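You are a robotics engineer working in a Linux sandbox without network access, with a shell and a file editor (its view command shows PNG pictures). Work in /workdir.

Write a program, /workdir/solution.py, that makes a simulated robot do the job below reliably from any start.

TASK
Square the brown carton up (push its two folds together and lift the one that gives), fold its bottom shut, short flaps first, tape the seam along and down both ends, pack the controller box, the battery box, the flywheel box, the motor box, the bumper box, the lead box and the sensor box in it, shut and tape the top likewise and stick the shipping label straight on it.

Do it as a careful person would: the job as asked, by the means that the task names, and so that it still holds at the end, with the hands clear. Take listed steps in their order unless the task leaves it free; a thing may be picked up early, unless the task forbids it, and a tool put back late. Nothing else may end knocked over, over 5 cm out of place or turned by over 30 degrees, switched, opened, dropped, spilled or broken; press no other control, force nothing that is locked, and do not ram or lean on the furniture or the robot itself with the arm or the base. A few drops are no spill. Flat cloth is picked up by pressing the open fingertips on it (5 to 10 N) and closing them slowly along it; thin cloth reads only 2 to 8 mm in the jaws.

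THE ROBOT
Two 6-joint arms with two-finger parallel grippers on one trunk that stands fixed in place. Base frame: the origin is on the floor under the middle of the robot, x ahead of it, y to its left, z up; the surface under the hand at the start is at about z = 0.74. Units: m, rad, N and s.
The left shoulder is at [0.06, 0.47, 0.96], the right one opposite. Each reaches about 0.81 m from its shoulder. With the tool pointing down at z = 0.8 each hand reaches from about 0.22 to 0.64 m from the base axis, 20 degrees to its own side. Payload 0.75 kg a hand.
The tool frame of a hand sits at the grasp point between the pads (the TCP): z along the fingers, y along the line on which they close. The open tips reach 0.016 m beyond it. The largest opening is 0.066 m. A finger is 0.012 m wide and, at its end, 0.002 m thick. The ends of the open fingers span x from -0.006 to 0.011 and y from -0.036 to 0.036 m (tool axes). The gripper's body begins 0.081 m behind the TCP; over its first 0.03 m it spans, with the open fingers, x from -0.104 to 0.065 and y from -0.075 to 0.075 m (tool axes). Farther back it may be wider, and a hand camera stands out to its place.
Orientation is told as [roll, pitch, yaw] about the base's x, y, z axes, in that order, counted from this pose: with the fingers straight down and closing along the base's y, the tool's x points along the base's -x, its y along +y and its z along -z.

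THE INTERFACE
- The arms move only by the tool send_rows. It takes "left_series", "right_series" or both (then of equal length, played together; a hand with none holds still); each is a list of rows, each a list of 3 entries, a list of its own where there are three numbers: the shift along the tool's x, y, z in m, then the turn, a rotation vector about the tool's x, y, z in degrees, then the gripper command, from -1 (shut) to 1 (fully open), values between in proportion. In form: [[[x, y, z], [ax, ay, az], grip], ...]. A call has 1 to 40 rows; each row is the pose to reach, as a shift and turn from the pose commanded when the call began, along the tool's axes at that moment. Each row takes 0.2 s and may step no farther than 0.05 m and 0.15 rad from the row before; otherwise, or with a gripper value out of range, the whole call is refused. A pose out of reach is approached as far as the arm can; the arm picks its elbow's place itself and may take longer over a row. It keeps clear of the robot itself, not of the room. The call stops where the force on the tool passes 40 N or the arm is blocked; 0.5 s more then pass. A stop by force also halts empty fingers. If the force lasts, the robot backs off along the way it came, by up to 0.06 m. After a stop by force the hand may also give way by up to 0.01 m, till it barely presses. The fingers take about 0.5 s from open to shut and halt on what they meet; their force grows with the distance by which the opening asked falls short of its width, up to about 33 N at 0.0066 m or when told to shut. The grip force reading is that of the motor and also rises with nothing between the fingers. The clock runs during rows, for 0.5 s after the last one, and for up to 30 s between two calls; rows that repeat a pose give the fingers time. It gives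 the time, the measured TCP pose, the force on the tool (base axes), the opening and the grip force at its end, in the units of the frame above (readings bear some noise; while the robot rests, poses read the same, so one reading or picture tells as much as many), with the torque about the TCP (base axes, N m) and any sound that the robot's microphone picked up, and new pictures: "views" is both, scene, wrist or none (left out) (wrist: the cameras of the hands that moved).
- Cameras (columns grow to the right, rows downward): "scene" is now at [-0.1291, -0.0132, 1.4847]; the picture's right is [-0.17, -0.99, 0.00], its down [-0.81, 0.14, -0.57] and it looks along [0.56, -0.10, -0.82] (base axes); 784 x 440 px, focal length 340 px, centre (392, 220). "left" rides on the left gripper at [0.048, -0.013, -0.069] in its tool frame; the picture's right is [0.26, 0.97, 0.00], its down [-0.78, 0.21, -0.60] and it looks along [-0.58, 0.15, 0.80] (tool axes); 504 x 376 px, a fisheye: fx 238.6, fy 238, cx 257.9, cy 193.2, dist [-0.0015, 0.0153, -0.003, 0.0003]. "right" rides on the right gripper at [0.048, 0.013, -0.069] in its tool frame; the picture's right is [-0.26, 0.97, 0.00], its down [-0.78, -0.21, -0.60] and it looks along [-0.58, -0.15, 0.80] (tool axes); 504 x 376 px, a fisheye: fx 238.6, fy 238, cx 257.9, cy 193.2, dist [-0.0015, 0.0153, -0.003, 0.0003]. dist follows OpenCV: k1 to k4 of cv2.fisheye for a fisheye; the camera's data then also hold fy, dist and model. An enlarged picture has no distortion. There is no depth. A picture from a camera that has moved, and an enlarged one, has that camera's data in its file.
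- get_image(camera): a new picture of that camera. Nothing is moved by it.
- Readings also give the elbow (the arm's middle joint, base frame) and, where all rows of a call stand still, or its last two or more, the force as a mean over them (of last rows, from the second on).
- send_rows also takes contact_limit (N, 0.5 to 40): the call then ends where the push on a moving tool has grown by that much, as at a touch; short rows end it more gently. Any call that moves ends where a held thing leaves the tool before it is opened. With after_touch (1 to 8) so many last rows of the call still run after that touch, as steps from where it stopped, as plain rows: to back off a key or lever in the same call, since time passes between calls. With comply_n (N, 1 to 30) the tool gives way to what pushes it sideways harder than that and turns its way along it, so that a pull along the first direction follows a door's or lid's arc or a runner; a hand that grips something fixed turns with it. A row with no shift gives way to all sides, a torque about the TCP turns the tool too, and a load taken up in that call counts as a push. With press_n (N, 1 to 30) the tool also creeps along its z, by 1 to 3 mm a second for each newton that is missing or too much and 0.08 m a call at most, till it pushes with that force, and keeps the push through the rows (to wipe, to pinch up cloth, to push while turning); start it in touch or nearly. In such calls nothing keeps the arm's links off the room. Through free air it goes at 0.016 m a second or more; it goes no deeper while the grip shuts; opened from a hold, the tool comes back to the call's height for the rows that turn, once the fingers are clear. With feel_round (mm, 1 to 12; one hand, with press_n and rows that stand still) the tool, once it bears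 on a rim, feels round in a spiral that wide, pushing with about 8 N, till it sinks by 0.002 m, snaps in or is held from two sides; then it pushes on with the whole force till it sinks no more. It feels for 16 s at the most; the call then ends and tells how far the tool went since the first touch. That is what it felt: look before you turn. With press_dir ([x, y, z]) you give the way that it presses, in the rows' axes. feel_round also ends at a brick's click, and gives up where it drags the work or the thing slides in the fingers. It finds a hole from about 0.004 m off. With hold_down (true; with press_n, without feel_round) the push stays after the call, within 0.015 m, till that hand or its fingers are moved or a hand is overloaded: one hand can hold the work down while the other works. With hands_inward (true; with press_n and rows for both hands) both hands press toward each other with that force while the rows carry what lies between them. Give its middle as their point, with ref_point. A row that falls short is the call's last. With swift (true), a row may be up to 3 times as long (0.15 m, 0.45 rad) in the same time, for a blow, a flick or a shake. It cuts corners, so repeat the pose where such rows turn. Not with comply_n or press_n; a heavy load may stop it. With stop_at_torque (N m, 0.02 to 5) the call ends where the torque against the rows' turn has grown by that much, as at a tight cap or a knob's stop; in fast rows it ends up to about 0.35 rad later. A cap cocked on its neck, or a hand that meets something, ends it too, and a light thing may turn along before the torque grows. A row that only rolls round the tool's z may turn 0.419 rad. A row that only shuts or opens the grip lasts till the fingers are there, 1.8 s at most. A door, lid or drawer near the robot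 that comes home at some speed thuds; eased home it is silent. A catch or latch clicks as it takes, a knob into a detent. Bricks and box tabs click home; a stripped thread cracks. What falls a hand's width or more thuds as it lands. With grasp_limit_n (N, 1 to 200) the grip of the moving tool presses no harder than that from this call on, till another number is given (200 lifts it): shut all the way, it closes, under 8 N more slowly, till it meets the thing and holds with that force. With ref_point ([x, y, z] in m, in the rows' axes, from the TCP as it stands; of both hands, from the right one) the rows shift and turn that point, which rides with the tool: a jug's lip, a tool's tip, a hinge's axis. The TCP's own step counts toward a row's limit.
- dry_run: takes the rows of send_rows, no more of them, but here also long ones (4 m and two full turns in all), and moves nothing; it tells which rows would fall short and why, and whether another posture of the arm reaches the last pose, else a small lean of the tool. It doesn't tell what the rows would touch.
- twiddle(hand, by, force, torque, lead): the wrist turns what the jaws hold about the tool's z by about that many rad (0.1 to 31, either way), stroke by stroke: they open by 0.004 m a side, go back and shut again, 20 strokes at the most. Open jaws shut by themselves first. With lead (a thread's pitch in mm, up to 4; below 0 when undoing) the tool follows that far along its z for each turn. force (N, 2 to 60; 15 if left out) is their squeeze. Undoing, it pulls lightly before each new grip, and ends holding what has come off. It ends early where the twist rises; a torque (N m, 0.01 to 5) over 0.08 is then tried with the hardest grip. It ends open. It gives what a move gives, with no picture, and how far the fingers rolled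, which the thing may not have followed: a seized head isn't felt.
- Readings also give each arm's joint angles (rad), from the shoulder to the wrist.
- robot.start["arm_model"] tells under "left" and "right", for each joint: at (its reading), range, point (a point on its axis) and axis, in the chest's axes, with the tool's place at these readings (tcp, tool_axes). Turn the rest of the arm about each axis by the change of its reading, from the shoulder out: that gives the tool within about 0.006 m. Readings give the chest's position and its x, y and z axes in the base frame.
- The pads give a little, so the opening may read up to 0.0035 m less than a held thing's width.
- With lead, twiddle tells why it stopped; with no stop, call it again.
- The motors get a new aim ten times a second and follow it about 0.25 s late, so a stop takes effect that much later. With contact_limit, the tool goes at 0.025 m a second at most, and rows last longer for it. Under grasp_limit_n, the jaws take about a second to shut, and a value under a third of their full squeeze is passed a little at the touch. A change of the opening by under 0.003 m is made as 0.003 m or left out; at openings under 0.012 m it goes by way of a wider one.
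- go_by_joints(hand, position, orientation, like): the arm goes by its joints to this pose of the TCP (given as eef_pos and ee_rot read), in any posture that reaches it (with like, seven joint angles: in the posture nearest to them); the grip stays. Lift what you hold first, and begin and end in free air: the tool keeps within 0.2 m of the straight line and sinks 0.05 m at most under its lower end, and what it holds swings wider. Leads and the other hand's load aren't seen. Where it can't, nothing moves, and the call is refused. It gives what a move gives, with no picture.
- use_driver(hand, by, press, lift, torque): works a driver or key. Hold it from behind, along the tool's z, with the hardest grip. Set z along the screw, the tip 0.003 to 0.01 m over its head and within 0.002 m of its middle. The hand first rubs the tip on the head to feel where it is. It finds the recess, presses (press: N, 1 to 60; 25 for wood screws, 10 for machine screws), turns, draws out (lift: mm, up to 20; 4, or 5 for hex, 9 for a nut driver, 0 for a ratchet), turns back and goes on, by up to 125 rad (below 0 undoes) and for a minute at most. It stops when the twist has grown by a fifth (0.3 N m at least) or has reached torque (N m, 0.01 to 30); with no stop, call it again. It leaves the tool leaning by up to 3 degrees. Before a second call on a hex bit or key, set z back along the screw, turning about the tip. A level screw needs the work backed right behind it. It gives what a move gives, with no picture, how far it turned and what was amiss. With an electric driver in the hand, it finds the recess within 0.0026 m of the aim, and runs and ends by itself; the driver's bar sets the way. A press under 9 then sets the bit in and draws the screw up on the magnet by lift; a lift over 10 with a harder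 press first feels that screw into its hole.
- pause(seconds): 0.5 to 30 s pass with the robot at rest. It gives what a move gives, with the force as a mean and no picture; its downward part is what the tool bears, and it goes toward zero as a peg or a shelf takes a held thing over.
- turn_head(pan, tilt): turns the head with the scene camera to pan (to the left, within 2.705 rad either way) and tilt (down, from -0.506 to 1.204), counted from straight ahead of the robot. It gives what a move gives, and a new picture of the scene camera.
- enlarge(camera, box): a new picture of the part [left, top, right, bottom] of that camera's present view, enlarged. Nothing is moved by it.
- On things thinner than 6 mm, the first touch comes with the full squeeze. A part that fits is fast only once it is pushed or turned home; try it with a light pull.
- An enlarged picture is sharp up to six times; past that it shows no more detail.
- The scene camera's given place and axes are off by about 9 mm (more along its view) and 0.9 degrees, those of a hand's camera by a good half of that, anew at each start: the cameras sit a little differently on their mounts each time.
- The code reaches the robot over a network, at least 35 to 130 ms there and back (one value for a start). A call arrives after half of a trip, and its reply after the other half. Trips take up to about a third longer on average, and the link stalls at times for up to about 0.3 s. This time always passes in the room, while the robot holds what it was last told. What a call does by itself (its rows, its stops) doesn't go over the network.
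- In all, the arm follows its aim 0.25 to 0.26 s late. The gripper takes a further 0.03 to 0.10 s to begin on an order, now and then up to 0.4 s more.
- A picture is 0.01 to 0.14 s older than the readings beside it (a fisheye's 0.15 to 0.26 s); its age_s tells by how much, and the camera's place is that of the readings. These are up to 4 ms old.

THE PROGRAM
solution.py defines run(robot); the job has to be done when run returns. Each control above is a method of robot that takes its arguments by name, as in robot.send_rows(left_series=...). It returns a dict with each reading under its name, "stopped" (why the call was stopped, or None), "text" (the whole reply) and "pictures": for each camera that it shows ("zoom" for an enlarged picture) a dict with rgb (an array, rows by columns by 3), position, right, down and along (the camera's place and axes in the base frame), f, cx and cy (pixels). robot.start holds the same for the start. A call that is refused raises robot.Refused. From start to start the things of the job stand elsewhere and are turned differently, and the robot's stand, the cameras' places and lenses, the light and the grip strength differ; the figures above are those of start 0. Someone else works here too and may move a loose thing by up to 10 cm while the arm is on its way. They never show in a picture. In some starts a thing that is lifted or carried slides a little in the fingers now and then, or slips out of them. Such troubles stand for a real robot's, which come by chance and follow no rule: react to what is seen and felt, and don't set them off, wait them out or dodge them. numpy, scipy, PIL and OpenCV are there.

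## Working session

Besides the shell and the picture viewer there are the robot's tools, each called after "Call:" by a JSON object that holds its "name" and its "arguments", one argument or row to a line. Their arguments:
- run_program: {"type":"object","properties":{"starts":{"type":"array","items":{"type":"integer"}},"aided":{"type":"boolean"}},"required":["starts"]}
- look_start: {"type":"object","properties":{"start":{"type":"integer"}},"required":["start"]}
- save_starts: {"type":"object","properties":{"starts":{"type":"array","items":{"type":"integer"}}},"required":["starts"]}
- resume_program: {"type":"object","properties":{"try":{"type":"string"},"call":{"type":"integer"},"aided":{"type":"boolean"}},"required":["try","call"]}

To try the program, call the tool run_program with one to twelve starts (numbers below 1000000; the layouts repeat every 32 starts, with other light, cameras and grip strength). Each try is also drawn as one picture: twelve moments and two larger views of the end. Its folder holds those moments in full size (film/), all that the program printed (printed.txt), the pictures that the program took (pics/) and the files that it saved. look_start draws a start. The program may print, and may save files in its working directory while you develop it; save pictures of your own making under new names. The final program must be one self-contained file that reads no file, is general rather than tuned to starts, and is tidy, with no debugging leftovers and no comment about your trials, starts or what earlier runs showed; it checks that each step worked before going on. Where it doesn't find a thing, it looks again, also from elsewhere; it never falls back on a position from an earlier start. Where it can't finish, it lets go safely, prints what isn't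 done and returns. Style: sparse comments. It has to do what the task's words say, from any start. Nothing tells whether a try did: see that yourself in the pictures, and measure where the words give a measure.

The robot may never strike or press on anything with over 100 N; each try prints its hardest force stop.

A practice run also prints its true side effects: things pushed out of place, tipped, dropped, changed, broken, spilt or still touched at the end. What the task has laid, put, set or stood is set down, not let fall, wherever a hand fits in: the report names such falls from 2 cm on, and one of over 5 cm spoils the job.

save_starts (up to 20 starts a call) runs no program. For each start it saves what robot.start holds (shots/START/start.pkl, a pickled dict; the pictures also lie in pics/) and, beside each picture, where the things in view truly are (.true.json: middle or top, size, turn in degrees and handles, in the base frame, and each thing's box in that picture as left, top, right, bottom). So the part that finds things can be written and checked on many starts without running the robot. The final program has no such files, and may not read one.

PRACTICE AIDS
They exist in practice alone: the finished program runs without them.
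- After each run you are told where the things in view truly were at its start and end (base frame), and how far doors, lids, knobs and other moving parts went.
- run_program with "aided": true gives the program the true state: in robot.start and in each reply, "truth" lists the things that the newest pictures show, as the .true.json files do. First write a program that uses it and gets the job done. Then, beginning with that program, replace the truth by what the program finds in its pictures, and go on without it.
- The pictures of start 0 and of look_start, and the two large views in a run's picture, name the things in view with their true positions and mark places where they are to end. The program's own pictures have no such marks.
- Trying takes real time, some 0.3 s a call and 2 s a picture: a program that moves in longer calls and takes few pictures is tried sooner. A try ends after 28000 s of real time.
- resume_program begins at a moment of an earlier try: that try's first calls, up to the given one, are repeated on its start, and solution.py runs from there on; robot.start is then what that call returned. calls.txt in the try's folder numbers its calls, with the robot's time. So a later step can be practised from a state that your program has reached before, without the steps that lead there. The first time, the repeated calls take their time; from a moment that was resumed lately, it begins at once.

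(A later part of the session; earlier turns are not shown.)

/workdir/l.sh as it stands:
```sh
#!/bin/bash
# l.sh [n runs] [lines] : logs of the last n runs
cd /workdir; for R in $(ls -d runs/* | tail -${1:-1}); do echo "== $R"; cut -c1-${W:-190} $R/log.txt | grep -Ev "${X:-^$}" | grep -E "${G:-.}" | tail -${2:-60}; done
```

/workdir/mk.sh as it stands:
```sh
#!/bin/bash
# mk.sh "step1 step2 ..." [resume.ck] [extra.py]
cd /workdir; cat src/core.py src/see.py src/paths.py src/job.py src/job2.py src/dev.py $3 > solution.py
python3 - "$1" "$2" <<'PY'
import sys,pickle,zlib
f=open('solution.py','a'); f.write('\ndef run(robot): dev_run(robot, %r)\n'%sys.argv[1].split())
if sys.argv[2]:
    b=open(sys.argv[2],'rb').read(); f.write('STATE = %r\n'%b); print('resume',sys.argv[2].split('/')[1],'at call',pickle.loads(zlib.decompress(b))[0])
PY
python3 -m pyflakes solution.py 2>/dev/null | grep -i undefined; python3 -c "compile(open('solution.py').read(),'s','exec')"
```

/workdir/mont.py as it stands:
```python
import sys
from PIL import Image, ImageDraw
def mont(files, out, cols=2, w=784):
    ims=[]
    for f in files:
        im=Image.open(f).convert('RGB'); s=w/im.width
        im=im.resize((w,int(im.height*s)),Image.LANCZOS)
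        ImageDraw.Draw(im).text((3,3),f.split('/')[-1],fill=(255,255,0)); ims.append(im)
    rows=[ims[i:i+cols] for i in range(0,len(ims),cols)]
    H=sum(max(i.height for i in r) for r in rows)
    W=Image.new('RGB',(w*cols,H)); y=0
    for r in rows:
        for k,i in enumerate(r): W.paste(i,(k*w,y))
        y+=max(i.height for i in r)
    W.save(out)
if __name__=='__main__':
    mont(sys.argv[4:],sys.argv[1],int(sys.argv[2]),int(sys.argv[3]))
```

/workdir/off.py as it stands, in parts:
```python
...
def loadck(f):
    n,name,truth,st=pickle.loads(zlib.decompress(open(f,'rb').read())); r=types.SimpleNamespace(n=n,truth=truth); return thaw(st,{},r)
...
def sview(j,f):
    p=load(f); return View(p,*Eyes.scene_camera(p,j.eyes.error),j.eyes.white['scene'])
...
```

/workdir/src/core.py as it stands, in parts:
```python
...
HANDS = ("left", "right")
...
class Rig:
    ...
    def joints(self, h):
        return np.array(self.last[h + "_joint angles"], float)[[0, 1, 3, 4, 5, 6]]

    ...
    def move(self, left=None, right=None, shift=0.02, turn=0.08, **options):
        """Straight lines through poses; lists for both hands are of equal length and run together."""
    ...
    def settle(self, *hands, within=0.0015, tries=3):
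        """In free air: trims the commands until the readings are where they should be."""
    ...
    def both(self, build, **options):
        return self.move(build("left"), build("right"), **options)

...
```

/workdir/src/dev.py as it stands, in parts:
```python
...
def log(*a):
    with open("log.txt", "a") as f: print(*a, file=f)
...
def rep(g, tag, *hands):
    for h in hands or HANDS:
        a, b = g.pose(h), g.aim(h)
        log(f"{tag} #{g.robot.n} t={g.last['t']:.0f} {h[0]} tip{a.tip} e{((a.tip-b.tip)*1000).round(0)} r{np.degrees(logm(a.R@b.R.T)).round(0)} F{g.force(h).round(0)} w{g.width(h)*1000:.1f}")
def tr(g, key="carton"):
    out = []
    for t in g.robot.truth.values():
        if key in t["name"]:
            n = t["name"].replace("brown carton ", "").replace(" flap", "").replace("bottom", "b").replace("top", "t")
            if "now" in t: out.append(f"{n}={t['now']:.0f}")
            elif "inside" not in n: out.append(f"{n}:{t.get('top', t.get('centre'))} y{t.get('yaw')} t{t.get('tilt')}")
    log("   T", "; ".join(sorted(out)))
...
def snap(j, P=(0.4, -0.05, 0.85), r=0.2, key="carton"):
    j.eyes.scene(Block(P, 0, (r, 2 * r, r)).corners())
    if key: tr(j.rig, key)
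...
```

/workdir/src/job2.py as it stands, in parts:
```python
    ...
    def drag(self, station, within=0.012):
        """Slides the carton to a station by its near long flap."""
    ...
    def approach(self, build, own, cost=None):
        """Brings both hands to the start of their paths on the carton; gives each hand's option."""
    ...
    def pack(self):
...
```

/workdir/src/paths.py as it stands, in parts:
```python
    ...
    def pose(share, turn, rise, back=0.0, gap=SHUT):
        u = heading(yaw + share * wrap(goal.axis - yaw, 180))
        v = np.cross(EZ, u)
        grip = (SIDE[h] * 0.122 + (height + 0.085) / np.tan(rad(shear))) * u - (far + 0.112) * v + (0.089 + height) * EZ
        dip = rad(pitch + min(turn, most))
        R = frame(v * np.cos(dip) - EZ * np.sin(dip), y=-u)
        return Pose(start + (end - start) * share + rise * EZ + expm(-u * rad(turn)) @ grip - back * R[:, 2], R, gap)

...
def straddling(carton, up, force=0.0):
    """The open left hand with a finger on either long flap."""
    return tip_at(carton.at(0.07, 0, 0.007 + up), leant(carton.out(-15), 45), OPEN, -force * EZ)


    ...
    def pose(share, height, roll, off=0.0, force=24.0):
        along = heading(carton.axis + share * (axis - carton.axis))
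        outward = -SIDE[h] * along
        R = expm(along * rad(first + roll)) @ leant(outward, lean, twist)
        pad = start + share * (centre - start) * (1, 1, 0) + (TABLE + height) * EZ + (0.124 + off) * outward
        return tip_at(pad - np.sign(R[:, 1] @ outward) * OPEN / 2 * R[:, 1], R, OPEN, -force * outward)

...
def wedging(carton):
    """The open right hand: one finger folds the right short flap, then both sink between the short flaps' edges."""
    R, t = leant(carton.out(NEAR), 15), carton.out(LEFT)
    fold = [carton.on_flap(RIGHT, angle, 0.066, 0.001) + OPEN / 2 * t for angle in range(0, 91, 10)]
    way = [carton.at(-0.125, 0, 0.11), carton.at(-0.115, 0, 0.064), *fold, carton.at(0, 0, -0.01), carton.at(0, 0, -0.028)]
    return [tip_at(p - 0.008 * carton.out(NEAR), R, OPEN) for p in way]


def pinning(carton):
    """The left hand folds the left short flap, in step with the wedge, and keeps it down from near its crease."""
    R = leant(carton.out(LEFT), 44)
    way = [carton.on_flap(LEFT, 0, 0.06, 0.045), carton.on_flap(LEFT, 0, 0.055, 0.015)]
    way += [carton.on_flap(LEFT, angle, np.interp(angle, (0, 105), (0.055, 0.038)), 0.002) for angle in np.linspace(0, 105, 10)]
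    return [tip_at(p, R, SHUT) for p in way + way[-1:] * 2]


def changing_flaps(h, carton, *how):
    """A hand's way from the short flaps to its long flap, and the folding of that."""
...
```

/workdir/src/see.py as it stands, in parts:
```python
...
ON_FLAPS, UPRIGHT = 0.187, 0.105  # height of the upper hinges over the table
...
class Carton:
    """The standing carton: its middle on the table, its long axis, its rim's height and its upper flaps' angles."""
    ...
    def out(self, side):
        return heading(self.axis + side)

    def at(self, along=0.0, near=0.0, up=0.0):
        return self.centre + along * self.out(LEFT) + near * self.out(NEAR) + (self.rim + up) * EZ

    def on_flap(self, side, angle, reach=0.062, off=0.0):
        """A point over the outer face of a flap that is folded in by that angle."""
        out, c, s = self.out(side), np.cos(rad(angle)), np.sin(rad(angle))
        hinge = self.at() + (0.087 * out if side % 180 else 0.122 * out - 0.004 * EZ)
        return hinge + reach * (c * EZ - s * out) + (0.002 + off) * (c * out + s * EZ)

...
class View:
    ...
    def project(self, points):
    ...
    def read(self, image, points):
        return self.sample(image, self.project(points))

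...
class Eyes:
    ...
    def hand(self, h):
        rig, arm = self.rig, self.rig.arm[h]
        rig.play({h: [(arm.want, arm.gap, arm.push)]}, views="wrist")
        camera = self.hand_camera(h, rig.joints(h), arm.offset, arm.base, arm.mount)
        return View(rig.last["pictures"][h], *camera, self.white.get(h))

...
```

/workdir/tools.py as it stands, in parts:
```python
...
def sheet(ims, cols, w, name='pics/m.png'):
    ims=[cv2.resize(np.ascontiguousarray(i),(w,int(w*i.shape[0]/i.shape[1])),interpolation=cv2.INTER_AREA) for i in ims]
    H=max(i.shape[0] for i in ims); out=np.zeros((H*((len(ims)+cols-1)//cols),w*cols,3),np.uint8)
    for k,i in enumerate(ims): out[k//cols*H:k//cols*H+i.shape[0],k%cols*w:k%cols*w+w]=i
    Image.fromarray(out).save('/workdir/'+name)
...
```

```bash
cd /workdir && cat src/dev.py plan1.py
```

```text
# ---- dev helpers
import json, pickle, traceback, re
np.set_printoptions(precision=3, suppress=True, linewidth=170)
def log(*a):
    with open("log.txt", "a") as f: print(*a, file=f)
STATE = None
class Counter:
    def __init__(self, robot, n=0): self.r, self.n, self.start, self.Refused, self.truth = robot, n, robot.start, robot.Refused, {}; self.note(robot.start)
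    def note(self, r):
        for t in r.get("truth", []): self.truth[t["name"]] = t
    def __getattr__(self, name):
        if name.startswith("__"): raise AttributeError(name)
        f = getattr(self.r, name)
        def call(**k):
            self.n += 1
            try: r = f(**k)
            except self.Refused as e:
                self.n -= 1; log(f"   #{self.n} {name} REFUSED {str(e)[:200]}"); raise
            self.note(r)
            if r.get("stopped"): log(f"   #{self.n} {name} STOP {r['stopped'][:120]}")
            for line in r.get("text", "").split("\n"):
                if line.strip() and "allow a turn" not in line and "stops so far" not in line and "rip" not in line.replace("grip", "") and not line.startswith(("t:", "left_", "right_", "chest", "head", "truth")) and "png" not in line and name not in ("enlarge", "get_image") and not (r.get("stopped") and r["stopped"][:20] in line): log(f"   #{self.n} {name}: {line[:200]}")
            return r
        return call
def rep(g, tag, *hands):
    for h in hands or HANDS:
        a, b = g.pose(h), g.aim(h)
        log(f"{tag} #{g.robot.n} t={g.last['t']:.0f} {h[0]} tip{a.tip} e{((a.tip-b.tip)*1000).round(0)} r{np.degrees(logm(a.R@b.R.T)).round(0)} F{g.force(h).round(0)} w{g.width(h)*1000:.1f}")
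def tr(g, key="carton"):
    out = []
    for t in g.robot.truth.values():
        if key in t["name"]:
            n = t["name"].replace("brown carton ", "").replace(" flap", "").replace("bottom", "b").replace("top", "t")
            if "now" in t: out.append(f"{n}={t['now']:.0f}")
            elif "inside" not in n: out.append(f"{n}:{t.get('top', t.get('centre'))} y{t.get('yaw')} t{t.get('tilt')}")
    log("   T", "; ".join(sorted(out)))
def cmp_box(g, name, box, share, tag):
    t = g.robot.truth.get(name + " box")
    if box is None or t is None: log("   see", name, "none" if box is None else box.centre, round(share, 2), tag)
    elif tag is not False or share < 0.7: log("   see", name, {True: "near", False: "far"}.get(tag, tag), ((box.centre - t["centre"]) * 1000).round(), f"yaw {wrap(box.yaw - t['yaw'], 90):.0f} share {share:.2f}")
def cmp_grasp(g, h, name, box, how):
    t = g.robot.truth.get(name + " box"); a = g.pose(h)
    if t: log("   grasp", name, h, how, "finger-truth y", round((a.p - t["centre"]) @ a.R[:, 1] * 1000), "box", ((box.centre - t["centre"]) * 1000).round(), "lag", (g.lag(h) * 1000).round(), "w", round((g.width(h) - across(box, how[0])) * 1000, 1))
def cmp_all(j):
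    T = j.rig.robot.truth
    if not T: return
    out = [f"{k[:3]}{((j.things[k].centre - T[k + ' box']['centre'])[:2] * 1000).round()}{wrap(j.things[k].yaw - T[k + ' box']['yaw'], 90):.0f}" for k in BOXES if k + " box" in T]
    t = T.get("red tape gun")
    if t and j.gun: out.append(f"gun{((j.gun[0] - t['handles'][0])[:2] * 1000).round()}{j.gun[1] - t['yaw']:.0f}")
    t = T.get("shipping label")
    if t: out.append(f"label{((j.label[0] - t['centre'])[:2] * 1000).round()}{j.label[1] - t['yaw']:.0f}" if j.label else "NO LABEL")
    log("survey", " ".join(out), np.round(j.edges, 2))
def truth_of(g, name, key="now"):
    t = g.robot.truth.get("brown carton " + name)
    return None if t is None else t.get(key)
def cmp_tube(g, centre, yaw, shear, share):
    t = g.robot.truth.get("brown carton inside"); e = ""
    if t:
        u = heading(t["yaw"]); e = ((centre - vec(*t["top"][:2], TABLE) - 0.045 * np.cross(EZ, u)) * 1000).round()[:2], round(yaw - t["yaw"]), truth_of(g, "right wall"), truth_of(g, "left wall")
    log("   tube", centre[:2], round(yaw), "shear", shear, f"share {share:.2f} err", *e)
def cmp_carton(g, centre, axis, angles, share):
    T = g.robot.truth; t = T.get("brown carton inside"); e = ""
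    if t: e = ((centre - vec(*t["top"][:2], TABLE)) * 1000).round()[:2], round(wrap(axis - t["yaw"], 180)), "tilt", t.get("tilt"), " ".join(f"{k.split()[2][0]}{k.split()[3][0]}{v['now']:.0f}" for k, v in sorted(T.items()) if "now" in v and abs(v["now"]) > 1.5)
    log("   carton", centre[:2], round(axis), angles, f"share {share:.2f} err", *e)
def cmp_gun(g, centre, yaw, share):
    t = g.robot.truth.get("red tape gun")
    log("   gun", f"share {share:.2f}", t and (((centre - t["handles"][0]) * 1000).round()[:2], round(yaw - t["yaw"])))
def rep_roller(j):
    g, c = j.rig, j.carton; A = g.arm["right"]; axes = np.array([c.out(LEFT), c.out(NEAR), EZ])
    at = lambda P: (axes @ (P.p + P.R @ A.point - c.at()) * 1000).round()
    k = g.robot.truth.get("red tape gun"); tru = ""
    if k:
        t = axes[0]; o, m = np.array(k["handles"][0]), np.array(k["centre"]); d = m - o
        psi = np.arctan2(-d[2], -d @ t) + np.arctan2(0.0175, 0.0935); ug = -(t * np.cos(psi) + EZ * np.sin(psi))
        tru = f"true{(axes @ (m + 0.1385 * ug - 0.0485 * np.cross(axes[1], ug) - c.at()) * 1000).round()} psi{np.degrees(psi):.0f}"
    n = g.heard; g.heard = ""
    log(f"  #{g.robot.n} aim{at(g.aim('right'))} read{at(g.pose('right'))} {tru} F{(axes @ g.force('right')).round()} w{g.width('right') * 1000:.1f}", "rip" * n.count("rip,") , re.findall("heard[^\n]*", n))
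def freeze(o, memo):
    if isinstance(o, Counter): return ("__robot__",)
    if type(o).__name__ in globals() and type(o).__module__ == __name__:
        if id(o) in memo: return ("__ref__", id(o))
        memo[id(o)] = 1
        return ("__obj__", type(o).__name__, id(o), freeze(o.__dict__, memo))
    if isinstance(o, dict):
        if id(o) in memo: return ("__ref__", id(o))
        memo[id(o)] = o
        return ("__dict__", id(o), {k: (v * 0 if k == "rgb" else {} if k == "pictures" else freeze(v, memo)) for k, v in o.items()})
    if isinstance(o, (list, tuple)): return ("__seq__", type(o), [freeze(v, memo) for v in o])
    return o
def thaw(o, memo, robot):
    if not isinstance(o, tuple): return o
    if o[0] == "__robot__": return robot
    if o[0] == "__ref__": return memo[o[1]]
    if o[0] == "__seq__": return o[1](thaw(v, memo, robot) for v in o[2])
    if o[0] == "__dict__":
        d = memo[o[1]] = {}; d.update({k: thaw(v, memo, robot) for k, v in o[2].items()}); return d
    x = memo[o[2]] = object.__new__(globals()[o[1]]); x.__dict__ = thaw(o[3], memo, robot); return x
def ck(j, name):
    import zlib
    r = j.rig.robot; open(f"{name}.ck", "wb").write(zlib.compress(pickle.dumps((r.n, name, r.truth, freeze(j, {}))))); log(f"CK {name} #{r.n} t={j.rig.last['t']:.0f}")
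def snap(j, P=(0.4, -0.05, 0.85), r=0.2, key="carton"):
    j.eyes.scene(Block(P, 0, (r, 2 * r, r)).corners())
    if key: tr(j.rig, key)
def dev_run(robot, steps):
    import zlib
    robot = Counter(robot)
    if STATE:
        robot.n, name, robot.truth, st = pickle.loads(zlib.decompress(STATE)); robot.note(robot.start); j = thaw(st, {}, robot)
        if name in steps: steps = steps[steps.index(name) + 1:]
    else: j = Job(robot)
    try:
        for s in steps:
            if s == STOP: break
            (getattr(j, s) if hasattr(j, s) else lambda: globals()[s](j))(); ck(j, s)
        log("DONE")
    except Exception:
        log("FAIL", "".join(traceback.format_exc().splitlines(True)[-9:]))
STOP = None
# offline planning check of clear() with true positions
exec(open('tools.py').read()); exec(compile(open('src/paths.py').read(),'src/paths.py','exec')); exec(compile(open('src/job.py').read()+open('src/job2.py').read(),'job','exec'))
import types,time
log=lambda *a: None
EDG=[[0.23, 0.5], [0.23, 0.44], [0.25, 0.51], [0.25, 0.55], [0.23, 0.5], [0.22, 0.5], [0.29, 0.61], [0.29, 0.59], [0.23, 0.42], [0.22, 0.65], [0.26, 0.45], [0.23, 0.53], [0.26, 0.55], [0.29, 0.56], [0.23, 0.5], [0.25, 0.55]]
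def world(n):
    T=things(n); j=Job(types.SimpleNamespace(start=pickle.load(open(f'shots/{n}/start.pkl','rb')))); g=j.rig; g.last=dict(g.last)
    for h in HANDS: g.last[h+'_joint angles']=np.insert(REST,2,0); g.arm[h].lose(REST)
    g.rest=lambda *a: None; j.survey=lambda: None; j.edges=EDG[n]
    t=T['brown carton inside']; u=heading(t['yaw']); j.flat=(vec(*t['top'][:2],TABLE)+.085*u+.045*np.cross(EZ,u),t['yaw']); j.things['flat']=on_table(*j.flat,(.41,.273,.012))
    for k in BOXES:
        if k+' box' in T: t=T[k+' box']; j.things[k]=Block(t['centre'],t['yaw'],t['size'])
        else: j.things[k]=on_table(vec(.6,-.1,0),30,BOXES[k][0])
    return j
if __name__=='__main__':
  ims=[]
  for n in range(16):
    j=world(n); out=[]; t0=time.time(); im=np.full((240,420,3),255,np.uint8)
    def poly(b,c,th=1): P=b.corners()[[0,2,6,4]]; cv2.polylines(im,[np.int32(np.c_[(.68-P[:,1])*400,(.75-P[:,0])*400])],True,c,th)
    for k in BOXES: poly(j.things[k],(180,180,180))
    j.take=lambda h,name,how,q: out.append(f'{name[:3]}{h[0]}{how}') or True
    j.put=lambda h,name,spot,*a: j.things.__setitem__(name,spot)
    try: j.clear()
    except Failed as e: out.append('FAIL')
    print(n,' '.join(out).replace(', ',','),round(time.time()-t0))
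    for b in j.work_room(): poly(b,(200,150,80))
    for k in BOXES: poly(j.things[k],(0,0,255),2)
    poly(Block((j.edges[0]+.3,j.edges[1]-.64,0),0,(.6,1.28,0)),(0,150,0)); ims.append(im)
  sheet(ims,4,420)
```

```bash
cd /workdir && ./l.sh 1 40; ls runs/077_start0/pics | tail -30; cat tools.py | head -60
```

```text
== runs/077_start0
   see sensor put [6. 1. 0.] yaw 0 share 1.00
pack sensor (270, 8, 0, 0.0)
   see sensor near [2. 1. 0.] yaw -1 share 0.86
   grasp sensor left (270, 8, 0, 0.0) finger-truth y 2 box [2. 1. 0.] lag [0. 1. 0.] w -2.2
   carton [ 0.372 -0.03 ] 123 (0, 0, 0, 0) share 0.85 err [ 7. -2.] 1 tilt None bb90 bw92 fb90 lb90 lw88 rb90 rw88
over #530 t=1141 l tip[ 0.369 -0.024  0.819] e[ 1.  1. -3.] r[0. 0. 0.] F[ 2. -5. -0.] w49.8
down #531 t=1142 l tip[ 0.37  -0.026  0.814] e[ 1. -1.  6.] r[-0.  0.  0.] F[0. 0. 2.] w49.8
   see sensor in [10. -1.  3.] yaw -1 share 0.68
   see sensor put [6. 1. 3.] yaw -1 share 1.00
   carton [ 0.37  -0.029] 123 (0, 0, 0, 0) share 0.88 err [ 5. -1.] 1 tilt None bb90 bw92 fb90 lb90 lw88 rb90 rw88
CK pack #536 t=1153
   carton [ 0.37 -0.03] 123 (0, 0, 0, 0) share 0.90 err [ 5. -2.] 1 tilt None bb90 bw92 fb90 lb90 lw88 rb90 rw88
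   carton [ 0.372 -0.03 ] 124 (0, 0, 0, 0) share 0.85 err [ 7. -2.] 2 tilt None bb90 bw92 fb90 lb90 lw88 rb90 rw88
drag (0, 0, 1)
pinch #544 t=1166 r tip[ 0.299 -0.081  0.893] e[ 2. -4. -2.] r[-0. -0. -0.] F[1. 2. 3.] w2.5
   carton [ 0.424 -0.146] 131 (0, 0, 0, 0) share 0.91 err [7. 1.] 0 tilt None bb90 bw92 fb90 lb90 lw88 rb90 rw88
   carton [ 0.424 -0.146] 131 (0, 0, 0, 0) share 0.91 err [7. 1.] 0 tilt None bb90 bw92 fb90 lb90 lw88 rb90 rw88
agree 1.68 {'left': (45, 41), 'right': (15, 49)}
   carton [ 0.423 -0.146] 131 (0, 0, 0, 0) share 0.86 err [6. 1.] 0 tilt None bb90 bw92 fb90 lb90 lw88 rb90 rw88
short #559 t=1201 l tip[ 0.372 -0.082  0.846] e[ 4. -0. 11.] r[-1. -1.  0.] F[ 1. -0.  7.] w0.0
short #559 t=1201 r tip[ 0.448 -0.159  0.851] e[ 3. -1.  7.] r[ 0. -1. -0.] F[ 0. -0.  5.] w65.9
   T back t=0; front t=-1; left t=96; right t=83
wedge #561 t=1204 l tip[ 0.372 -0.082  0.845] e[ 4. -0. 10.] r[-1. -1.  0.] F[ 1. -0.  6.] w0.0
wedge #561 t=1204 r tip[ 0.433 -0.142  0.823] e[ 4. -1.  6.] r[ 0. -1. -0.] F[2. 0. 4.] w65.9
   T back t=0; front t=-1; left t=98; right t=104
far #564 t=1214 l tip[ 0.44  -0.068  0.895] e[18. 13.  8.] r[ 0. -1.  2.] F[6. 3. 4.] w0.0
far #564 t=1214 r tip[ 0.432 -0.142  0.821] e[ 3. -1.  4.] r[ 0. -1. -0.] F[-0. -2.  5.] w65.5
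   T back t=0; front t=28; left t=97; right t=105
far90 #567 t=1222 l tip[ 0.425 -0.081  0.857] e[15. 10.  9.] r[-0. -0.  2.] F[2. 9. 9.] w0.0
far90 #567 t=1222 r tip[ 0.318 -0.222  0.908] e[ 2. -3.  1.] r[ 0. -0. -1.] F[-3. -4.  1.] w39.8
   T back t=1; front t=11; left t=87; right t=71
   #569 send_rows STOP stopped in row 16 (left hand): the arm was blocked; the commanded pose is now the measured one
long #570 t=1227 l tip[ 0.509 -0.02   0.857] e[99. 71. 20.] r[-1. -1. 11.] F[ 9. 12. 10.] w0.0
long #570 t=1227 r tip[ 0.394 -0.16   0.842] e[-1. -9.  5.] r[-1. -1. -0.] F[-14. -23.   7.] w39.5
   T back b=90; back t=1; front b=90; front t=11; left b=90; left t=87; right b=90; right t=71
   #573 send_rows STOP stopped in row 3 (left hand): the arm was blocked (hand on something outside); the commanded pose is now the measured on
hold #576 t=1246 l tip[0.518 0.013 0.876] e[-0.  0.  1.] r[-0.  0.  0.] F[ 1.  1. -0.] w65.9
   carton [ 0.489 -0.094] 151 (90, 90, 90, 90) share 0.64 err [13. -0.] 0 tilt None bb90 bw92 fb90 ft12 lb90 lt88 lw88 rb90 rt70 rw88
CK close_top #577 t=1246
DONE
574_left.json
574_left.png
581_zoom.json
581_zoom.png
582_zoom.json
582_zoom.png
592_left.json
592_left.png
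594_zoom.json
594_zoom.png
595_zoom.json
595_zoom.png
598_zoom.json
598_zoom.png
608_zoom.json
608_zoom.png
609_zoom.json
609_zoom.png
613_zoom.json
613_zoom.png
619_zoom.json
619_zoom.png
621_zoom.json
621_zoom.png
624_zoom.json
624_zoom.png
627_zoom.json
627_zoom.png
637_zoom.json
637_zoom.png
import json, glob, os
exec(open('/workdir/src/core.py').read())
if os.path.exists('/workdir/src/see.py'): exec(compile(open('/workdir/src/see.py').read(),'/workdir/src/see.py','exec'))
exec(open('/workdir/src/dev.py').read())
from PIL import Image
def load(f):
    d=json.load(open(f.replace('.png','.json')))
    for k in ('position','right','down','along'): d[k]=np.array(d[k])
    d['rgb']=np.array(Image.open(f).convert('RGB')); return d
def sheet(ims, cols, w, name='pics/m.png'):
    ims=[cv2.resize(np.ascontiguousarray(i),(w,int(w*i.shape[0]/i.shape[1])),interpolation=cv2.INTER_AREA) for i in ims]
    H=max(i.shape[0] for i in ims); out=np.zeros((H*((len(ims)+cols-1)//cols),w*cols,3),np.uint8)
    for k,i in enumerate(ims): out[k//cols*H:k//cols*H+i.shape[0],k%cols*w:k%cols*w+w]=i
    Image.fromarray(out).save('/workdir/'+name)
def things(n):
    T={}
    for f in glob.glob(f'/workdir/shots/{n}/pics/*.true.json'):
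        d=json.load(open(f)); d=d if isinstance(d,list) else d['things']
        for t in d: T[t['name']]=t
    return T
def ortho(v,im,z=TABLE,x=(0.1,0.95),y=(-0.95,0.85),s=0.004):
    X,Y=np.meshgrid(np.arange(x[1],x[0],-s),np.arange(y[1],y[0],-s),indexing='ij'); uv=v.project(np.stack([X,Y,0*X+z],-1)).astype(np.float32)
    return cv2.remap(im.astype(np.float32),uv[...,0]-.5,uv[...,1]-.5,cv2.INTER_LINEAR)
```

View /workdir/runs/077_start0/pics/624_zoom.png

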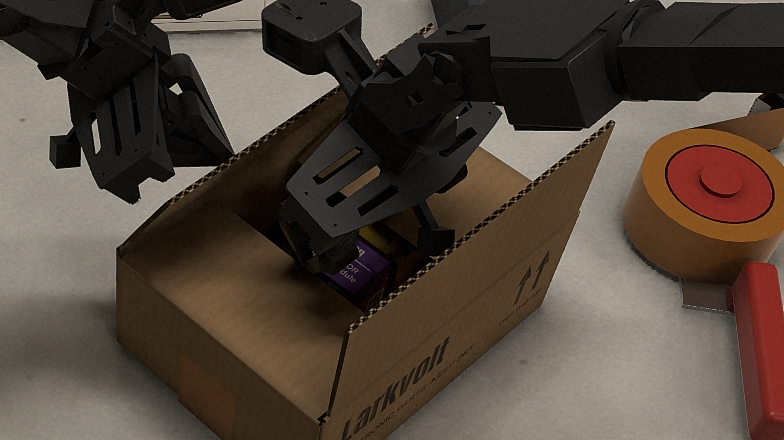

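```bash
cd /workdir && python3 - <<'E'
exec(open('off.py').read())
j=loadck('runs/077_start0/pack.ck')
ims=[]
c=Carton((.423,-.146),131,UPRIGHT)
for n,ang in ((621,(98,0,104,0)),(624,(97,0,105,28))):
    v=sview(j,f'runs/077_start0/pics/{n}_zoom.png'); im=np.clip(v.picture['rgb']*1.9,0,255).astype(np.uint8).copy()
    for side,a in zip(SIDES,ang):
        hw=(0.116 if side % 180 else 0.081)
        P=np.array([c.on_flap(side,a,r)+k*hw*c.out(side+90) for r,k in ((0,-1),(.086,-1),(.086,1),(0,1))])
        cv2.polylines(im,[np.int32(v.project(P))],True,(0,255,0),1)
    ims.append(im[:,90:640])
sheet(ims,2,700)
E
```

```text
(no output)
```

View /workdir/pics/m.png

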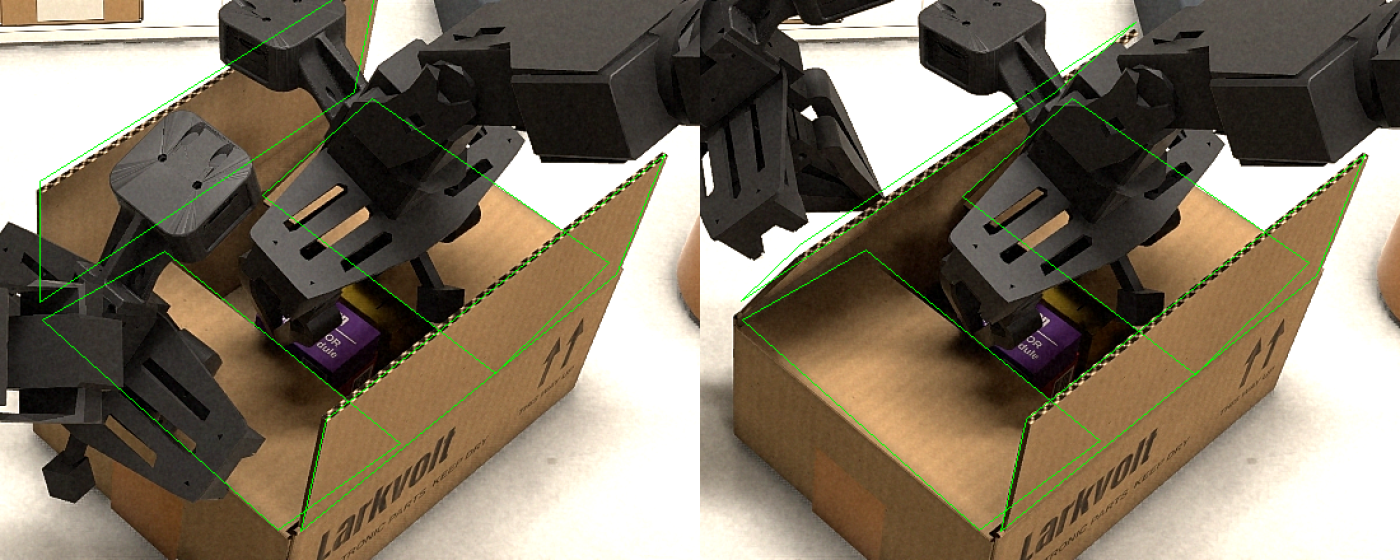

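```bash
cd /workdir && cat > exp/p1.py <<'E'
def drag_top(self): self.drag("top")
def probe(self):
    rig = self.rig
    def first(h, carton): return pinning(carton) if h == "left" else wedging(carton)
    def path(h, carton, *how): return first(h, carton) + changing_flaps(h, carton, *how) + [straddling(carton, 0.01)] * (h == "left")
    plans = self.approach(path, [(45, 41), (15, 49)], lambda skew, lean: 0.004 * skew)
    short, long = ({h: build(h, self.carton, *plans[h][:n]) for h in HANDS} for build, n in ((first, 0), (changing_flaps, 2)))
    rig.both(lambda h: short[h][0]); rig.settle(*HANDS)
    rig.both(lambda h: short[h][1:-2], shift=0.008)
    rig.move(right=short["right"][-2:], shift=0.004)
    rig.move(left=long["left"][:3], shift=0.012); rig.settle("left")
    for k in range(3, 9):
        rig.move(left=long["left"][k], shift=0.008)
        rep(rig, f"far{(k - 3) * 10}"); tr(rig, "top flap"); log(rig.last["right_ft_torque"])
    self.eyes.hand("left"); self.eyes.hand("right"); snap(self, self.carton.at(0, -.03, .08), .07, "top flap")
    pickle.dump({h: (rig.joints(h), rig.pose(h).p, rig.pose(h).R) for h in HANDS}, open("q.dat", "wb"))
E
./mk.sh "pack drag_top probe" runs/077_start0/pack.ck exp/p1.py
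```

```text
resume 077_start0 at call 536
```

Call:
{"name": "resume_program", "arguments": {
  "try": "077_start0",
  "call": 536,
  "aided": true
}}

```text
start 0: the program ran to its end; ended at 1219 s after 36 calls; force stops 0; side effects: sp carton right top is still touched; sp carton front top is still touched; sp carton left top is still touched; picture: runs/078_start0/film.png
truly, at the start (base frame, m): controller box middle [0.504, 0.351, 0.752], turned -90.0 degrees; brown carton inside top [0.357, -0.026, 0.828], turned -94.0 degrees; battery box middle [0.346, 0.275, 0.756], turned 169.0 degrees; flywheel box middle [0.573, -0.086, 0.75], turned 89.0 degrees; motor box middle [0.469, 0.225, 0.759], turned -131.0 degrees; bumper box middle [0.613, 0.326, 0.754], turned -10.0 degrees; lead box middle [0.589, -0.2, 0.753], turned 131.0 degrees; sensor box middle [0.63, 0.07, 0.751], turned 156.0 degrees; shipping label middle [0.682, -0.331, 0.815], turned -88.0 degrees; brown carton front bottom flap middle [0.308, -0.022, 0.742], turned to 0.0 degrees (shut 90.0, open 0.0); brown carton back bottom flap middle [0.295, -0.191, 0.752], turned to 0.0 degrees (shut 90.0, open 0.0); brown carton left bottom flap middle [0.315, 0.013, 0.749], turned to 0.0 degrees (shut 90.0, open 0.0); brown carton back wall middle [0.388, -0.199, 0.752], turned to 178.0 degrees (shut 90.0, open 0.0); brown carton left wall middle [0.404, 0.006, 0.749], turned to 2.0 degrees (shut 90.0, open 0.0); brown carton left top flap middle [0.494, -0.001, 0.749], turned to 0.0 degrees (shut 90.0, open 0.0); brown carton front top flap middle [0.495, -0.037, 0.742], turned to 0.0 degrees (shut 90.0, open 0.0)
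truly, at the end (base frame, m): brown carton middle [0.48, -0.091, 0.792], turned -48.0 degrees; controller box middle [0.463, -0.206, 0.759], turned -47.0 degrees; battery box middle [0.467, -0.206, 0.787], turned 133.0 degrees; flywheel box middle [0.412, -0.146, 0.753], turned -47.0 degrees; motor box middle [0.411, -0.145, 0.782], turned -46.0 degrees; bumper box middle [0.359, -0.09, 0.761], turned 133.0 degrees; lead box middle [0.363, -0.093, 0.788], turned 133.0 degrees; sensor box middle [0.412, -0.146, 0.812], turned -136.0 degrees; shipping label middle [0.682, -0.331, 0.815], turned -88.0 degrees; brown carton front top flap middle [0.464, -0.105, 0.881], turned to 30.0 degrees (shut 90.0, open 0.0); brown carton right top flap middle [0.47, -0.212, 0.826], turned to 107.4 degrees (shut 90.0, open 0.0); brown carton left top flap middle [0.366, -0.091, 0.834], turned to 96.7 degrees (shut 90.0, open 0.0); brown carton front bottom flap middle [0.448, -0.119, 0.742], turned to 90.0 degrees (shut 90.0, open 0.0); brown carton back wall middle [0.354, -0.21, 0.792], turned to 92.0 degrees (shut 90.0, open 0.0); brown carton back bottom flap middle [0.386, -0.182, 0.742], turned to 90.0 degrees (shut 90.0, open 0.0); brown carton back top flap middle [0.354, -0.21, 0.886], turned to 0.1 degrees (shut 90.0, open 0.0)
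truly, parts that move: brown carton front bottom flap turns from 90 (shut) to 0 (open) degrees: 0 at the start, 0 to 90.1 on the way, 90 at the end; brown carton back bottom flap turns from 90 (shut) to 0 (open) degrees: 0 at the start, 0 to 90 on the way, 90 at the end; brown carton left bottom flap turns from 90 (shut) to 0 (open) degrees: 0 at the start, 0 to 89.9 on the way, 89.7 at the end; brown carton back wall turns from 90 (shut) to 0 (open) degrees: 178 at the start, 92 to 178 on the way, 92 at the end; brown carton left wall turns from 90 (shut) to 0 (open) degrees: 2 at the start, 2 to 88 on the way, 88 at the end; brown carton left top flap turns from 90 (shut) to 0 (open) degrees: 0 at the start, 0 to 96.8 on the way, 96.7 at the end; brown carton front top flap turns from 90 (shut) to 0 (open) degrees: 0 at the start, -0.6 to 30 on the way, 30 at the end; brown carton right top flap turns from 90 (shut) to 0 (open) degrees: -0.3 at the start, -0.3 to 107.4 on the way, 107.4 at the end
```

```bash
cd /workdir && ./l.sh 1 27; ls runs/078_start0/pics/*.png | tail -4; python3 mont.py pics/m.png 3 520 $(ls runs/078_start0/pics/*.png | tail -3)
```

```text
== runs/078_start0
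far0 #564 t=1213 l tip[ 0.461 -0.049  0.904] e[ 1.  1. -3.] r[-0.  1.  0.] F[ 5. -2. -0.] w0.0
far0 #564 t=1213 r tip[ 0.434 -0.145  0.819] e[ 3. -3.  2.] r[ 0. -0. -0.] F[ 2. -1.  4.] w65.7
   T back t=0; front t=1; left t=97; right t=106
[-0.08, 0.02, 0.01]
far10 #565 t=1214 l tip[ 0.457 -0.052  0.903] e[ 6.  5. -4.] r[0. 0. 0.] F[ 6. -1.  0.] w0.0
far10 #565 t=1214 r tip[ 0.434 -0.145  0.819] e[ 3. -3.  2.] r[ 0. -0. -0.] F[ 2. -0.  5.] w65.7
   T back t=0; front t=5; left t=97; right t=107
[-0.01, 0.01, 0.03]
far20 #566 t=1215 l tip[ 0.454 -0.056  0.903] e[10.  8. -1.] r[ 0. -0.  1.] F[7. 0. 1.] w0.0
far20 #566 t=1215 r tip[ 0.434 -0.145  0.819] e[ 3. -3.  2.] r[ 0. -0. -0.] F[ 1. -1.  5.] w65.7
   T back t=0; front t=10; left t=97; right t=107
[0.04, -0.02, 0.07]
far30 #567 t=1216 l tip[ 0.451 -0.06   0.901] e[15. 10.  1.] r[ 0. -0.  1.] F[8. 2. 0.] w0.0
far30 #567 t=1216 r tip[ 0.434 -0.145  0.819] e[ 3. -3.  2.] r[ 0. -0. -0.] F[-0. -2.  4.] w65.3
   T back t=0; front t=14; left t=96; right t=107
[0.03, 0.01, 0.08]
far40 #568 t=1217 l tip[ 0.445 -0.066  0.9  ] e[16. 10.  5.] r[-0. -1.  2.] F[8. 2. 1.] w0.0
far40 #568 t=1217 r tip[ 0.434 -0.145  0.819] e[ 3. -3.  2.] r[-0. -0. -0.] F[-1. -2.  4.] w65.4
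   T back t=0; front t=21; left t=96; right t=107
[0.04, 0.0, 0.09]
far50 #569 t=1218 l tip[ 0.439 -0.073  0.895] e[16.  9.  8.] r[-0. -1.  1.] F[7. 2. 4.] w0.0
far50 #569 t=1218 r tip[ 0.433 -0.145  0.819] e[ 3. -4.  2.] r[-0. -0. -0.] F[-1. -2.  4.] w65.4
   T back t=0; front t=30; left t=96; right t=107
[0.01, 0.02, 0.1]
   T back t=0; front t=30; left t=97; right t=107
CK probe #572 t=1219
DONE
runs/078_start0/pics/614_zoom.png
runs/078_start0/pics/630_left.png
runs/078_start0/pics/631_right.png
runs/078_start0/pics/632_zoom.png
```

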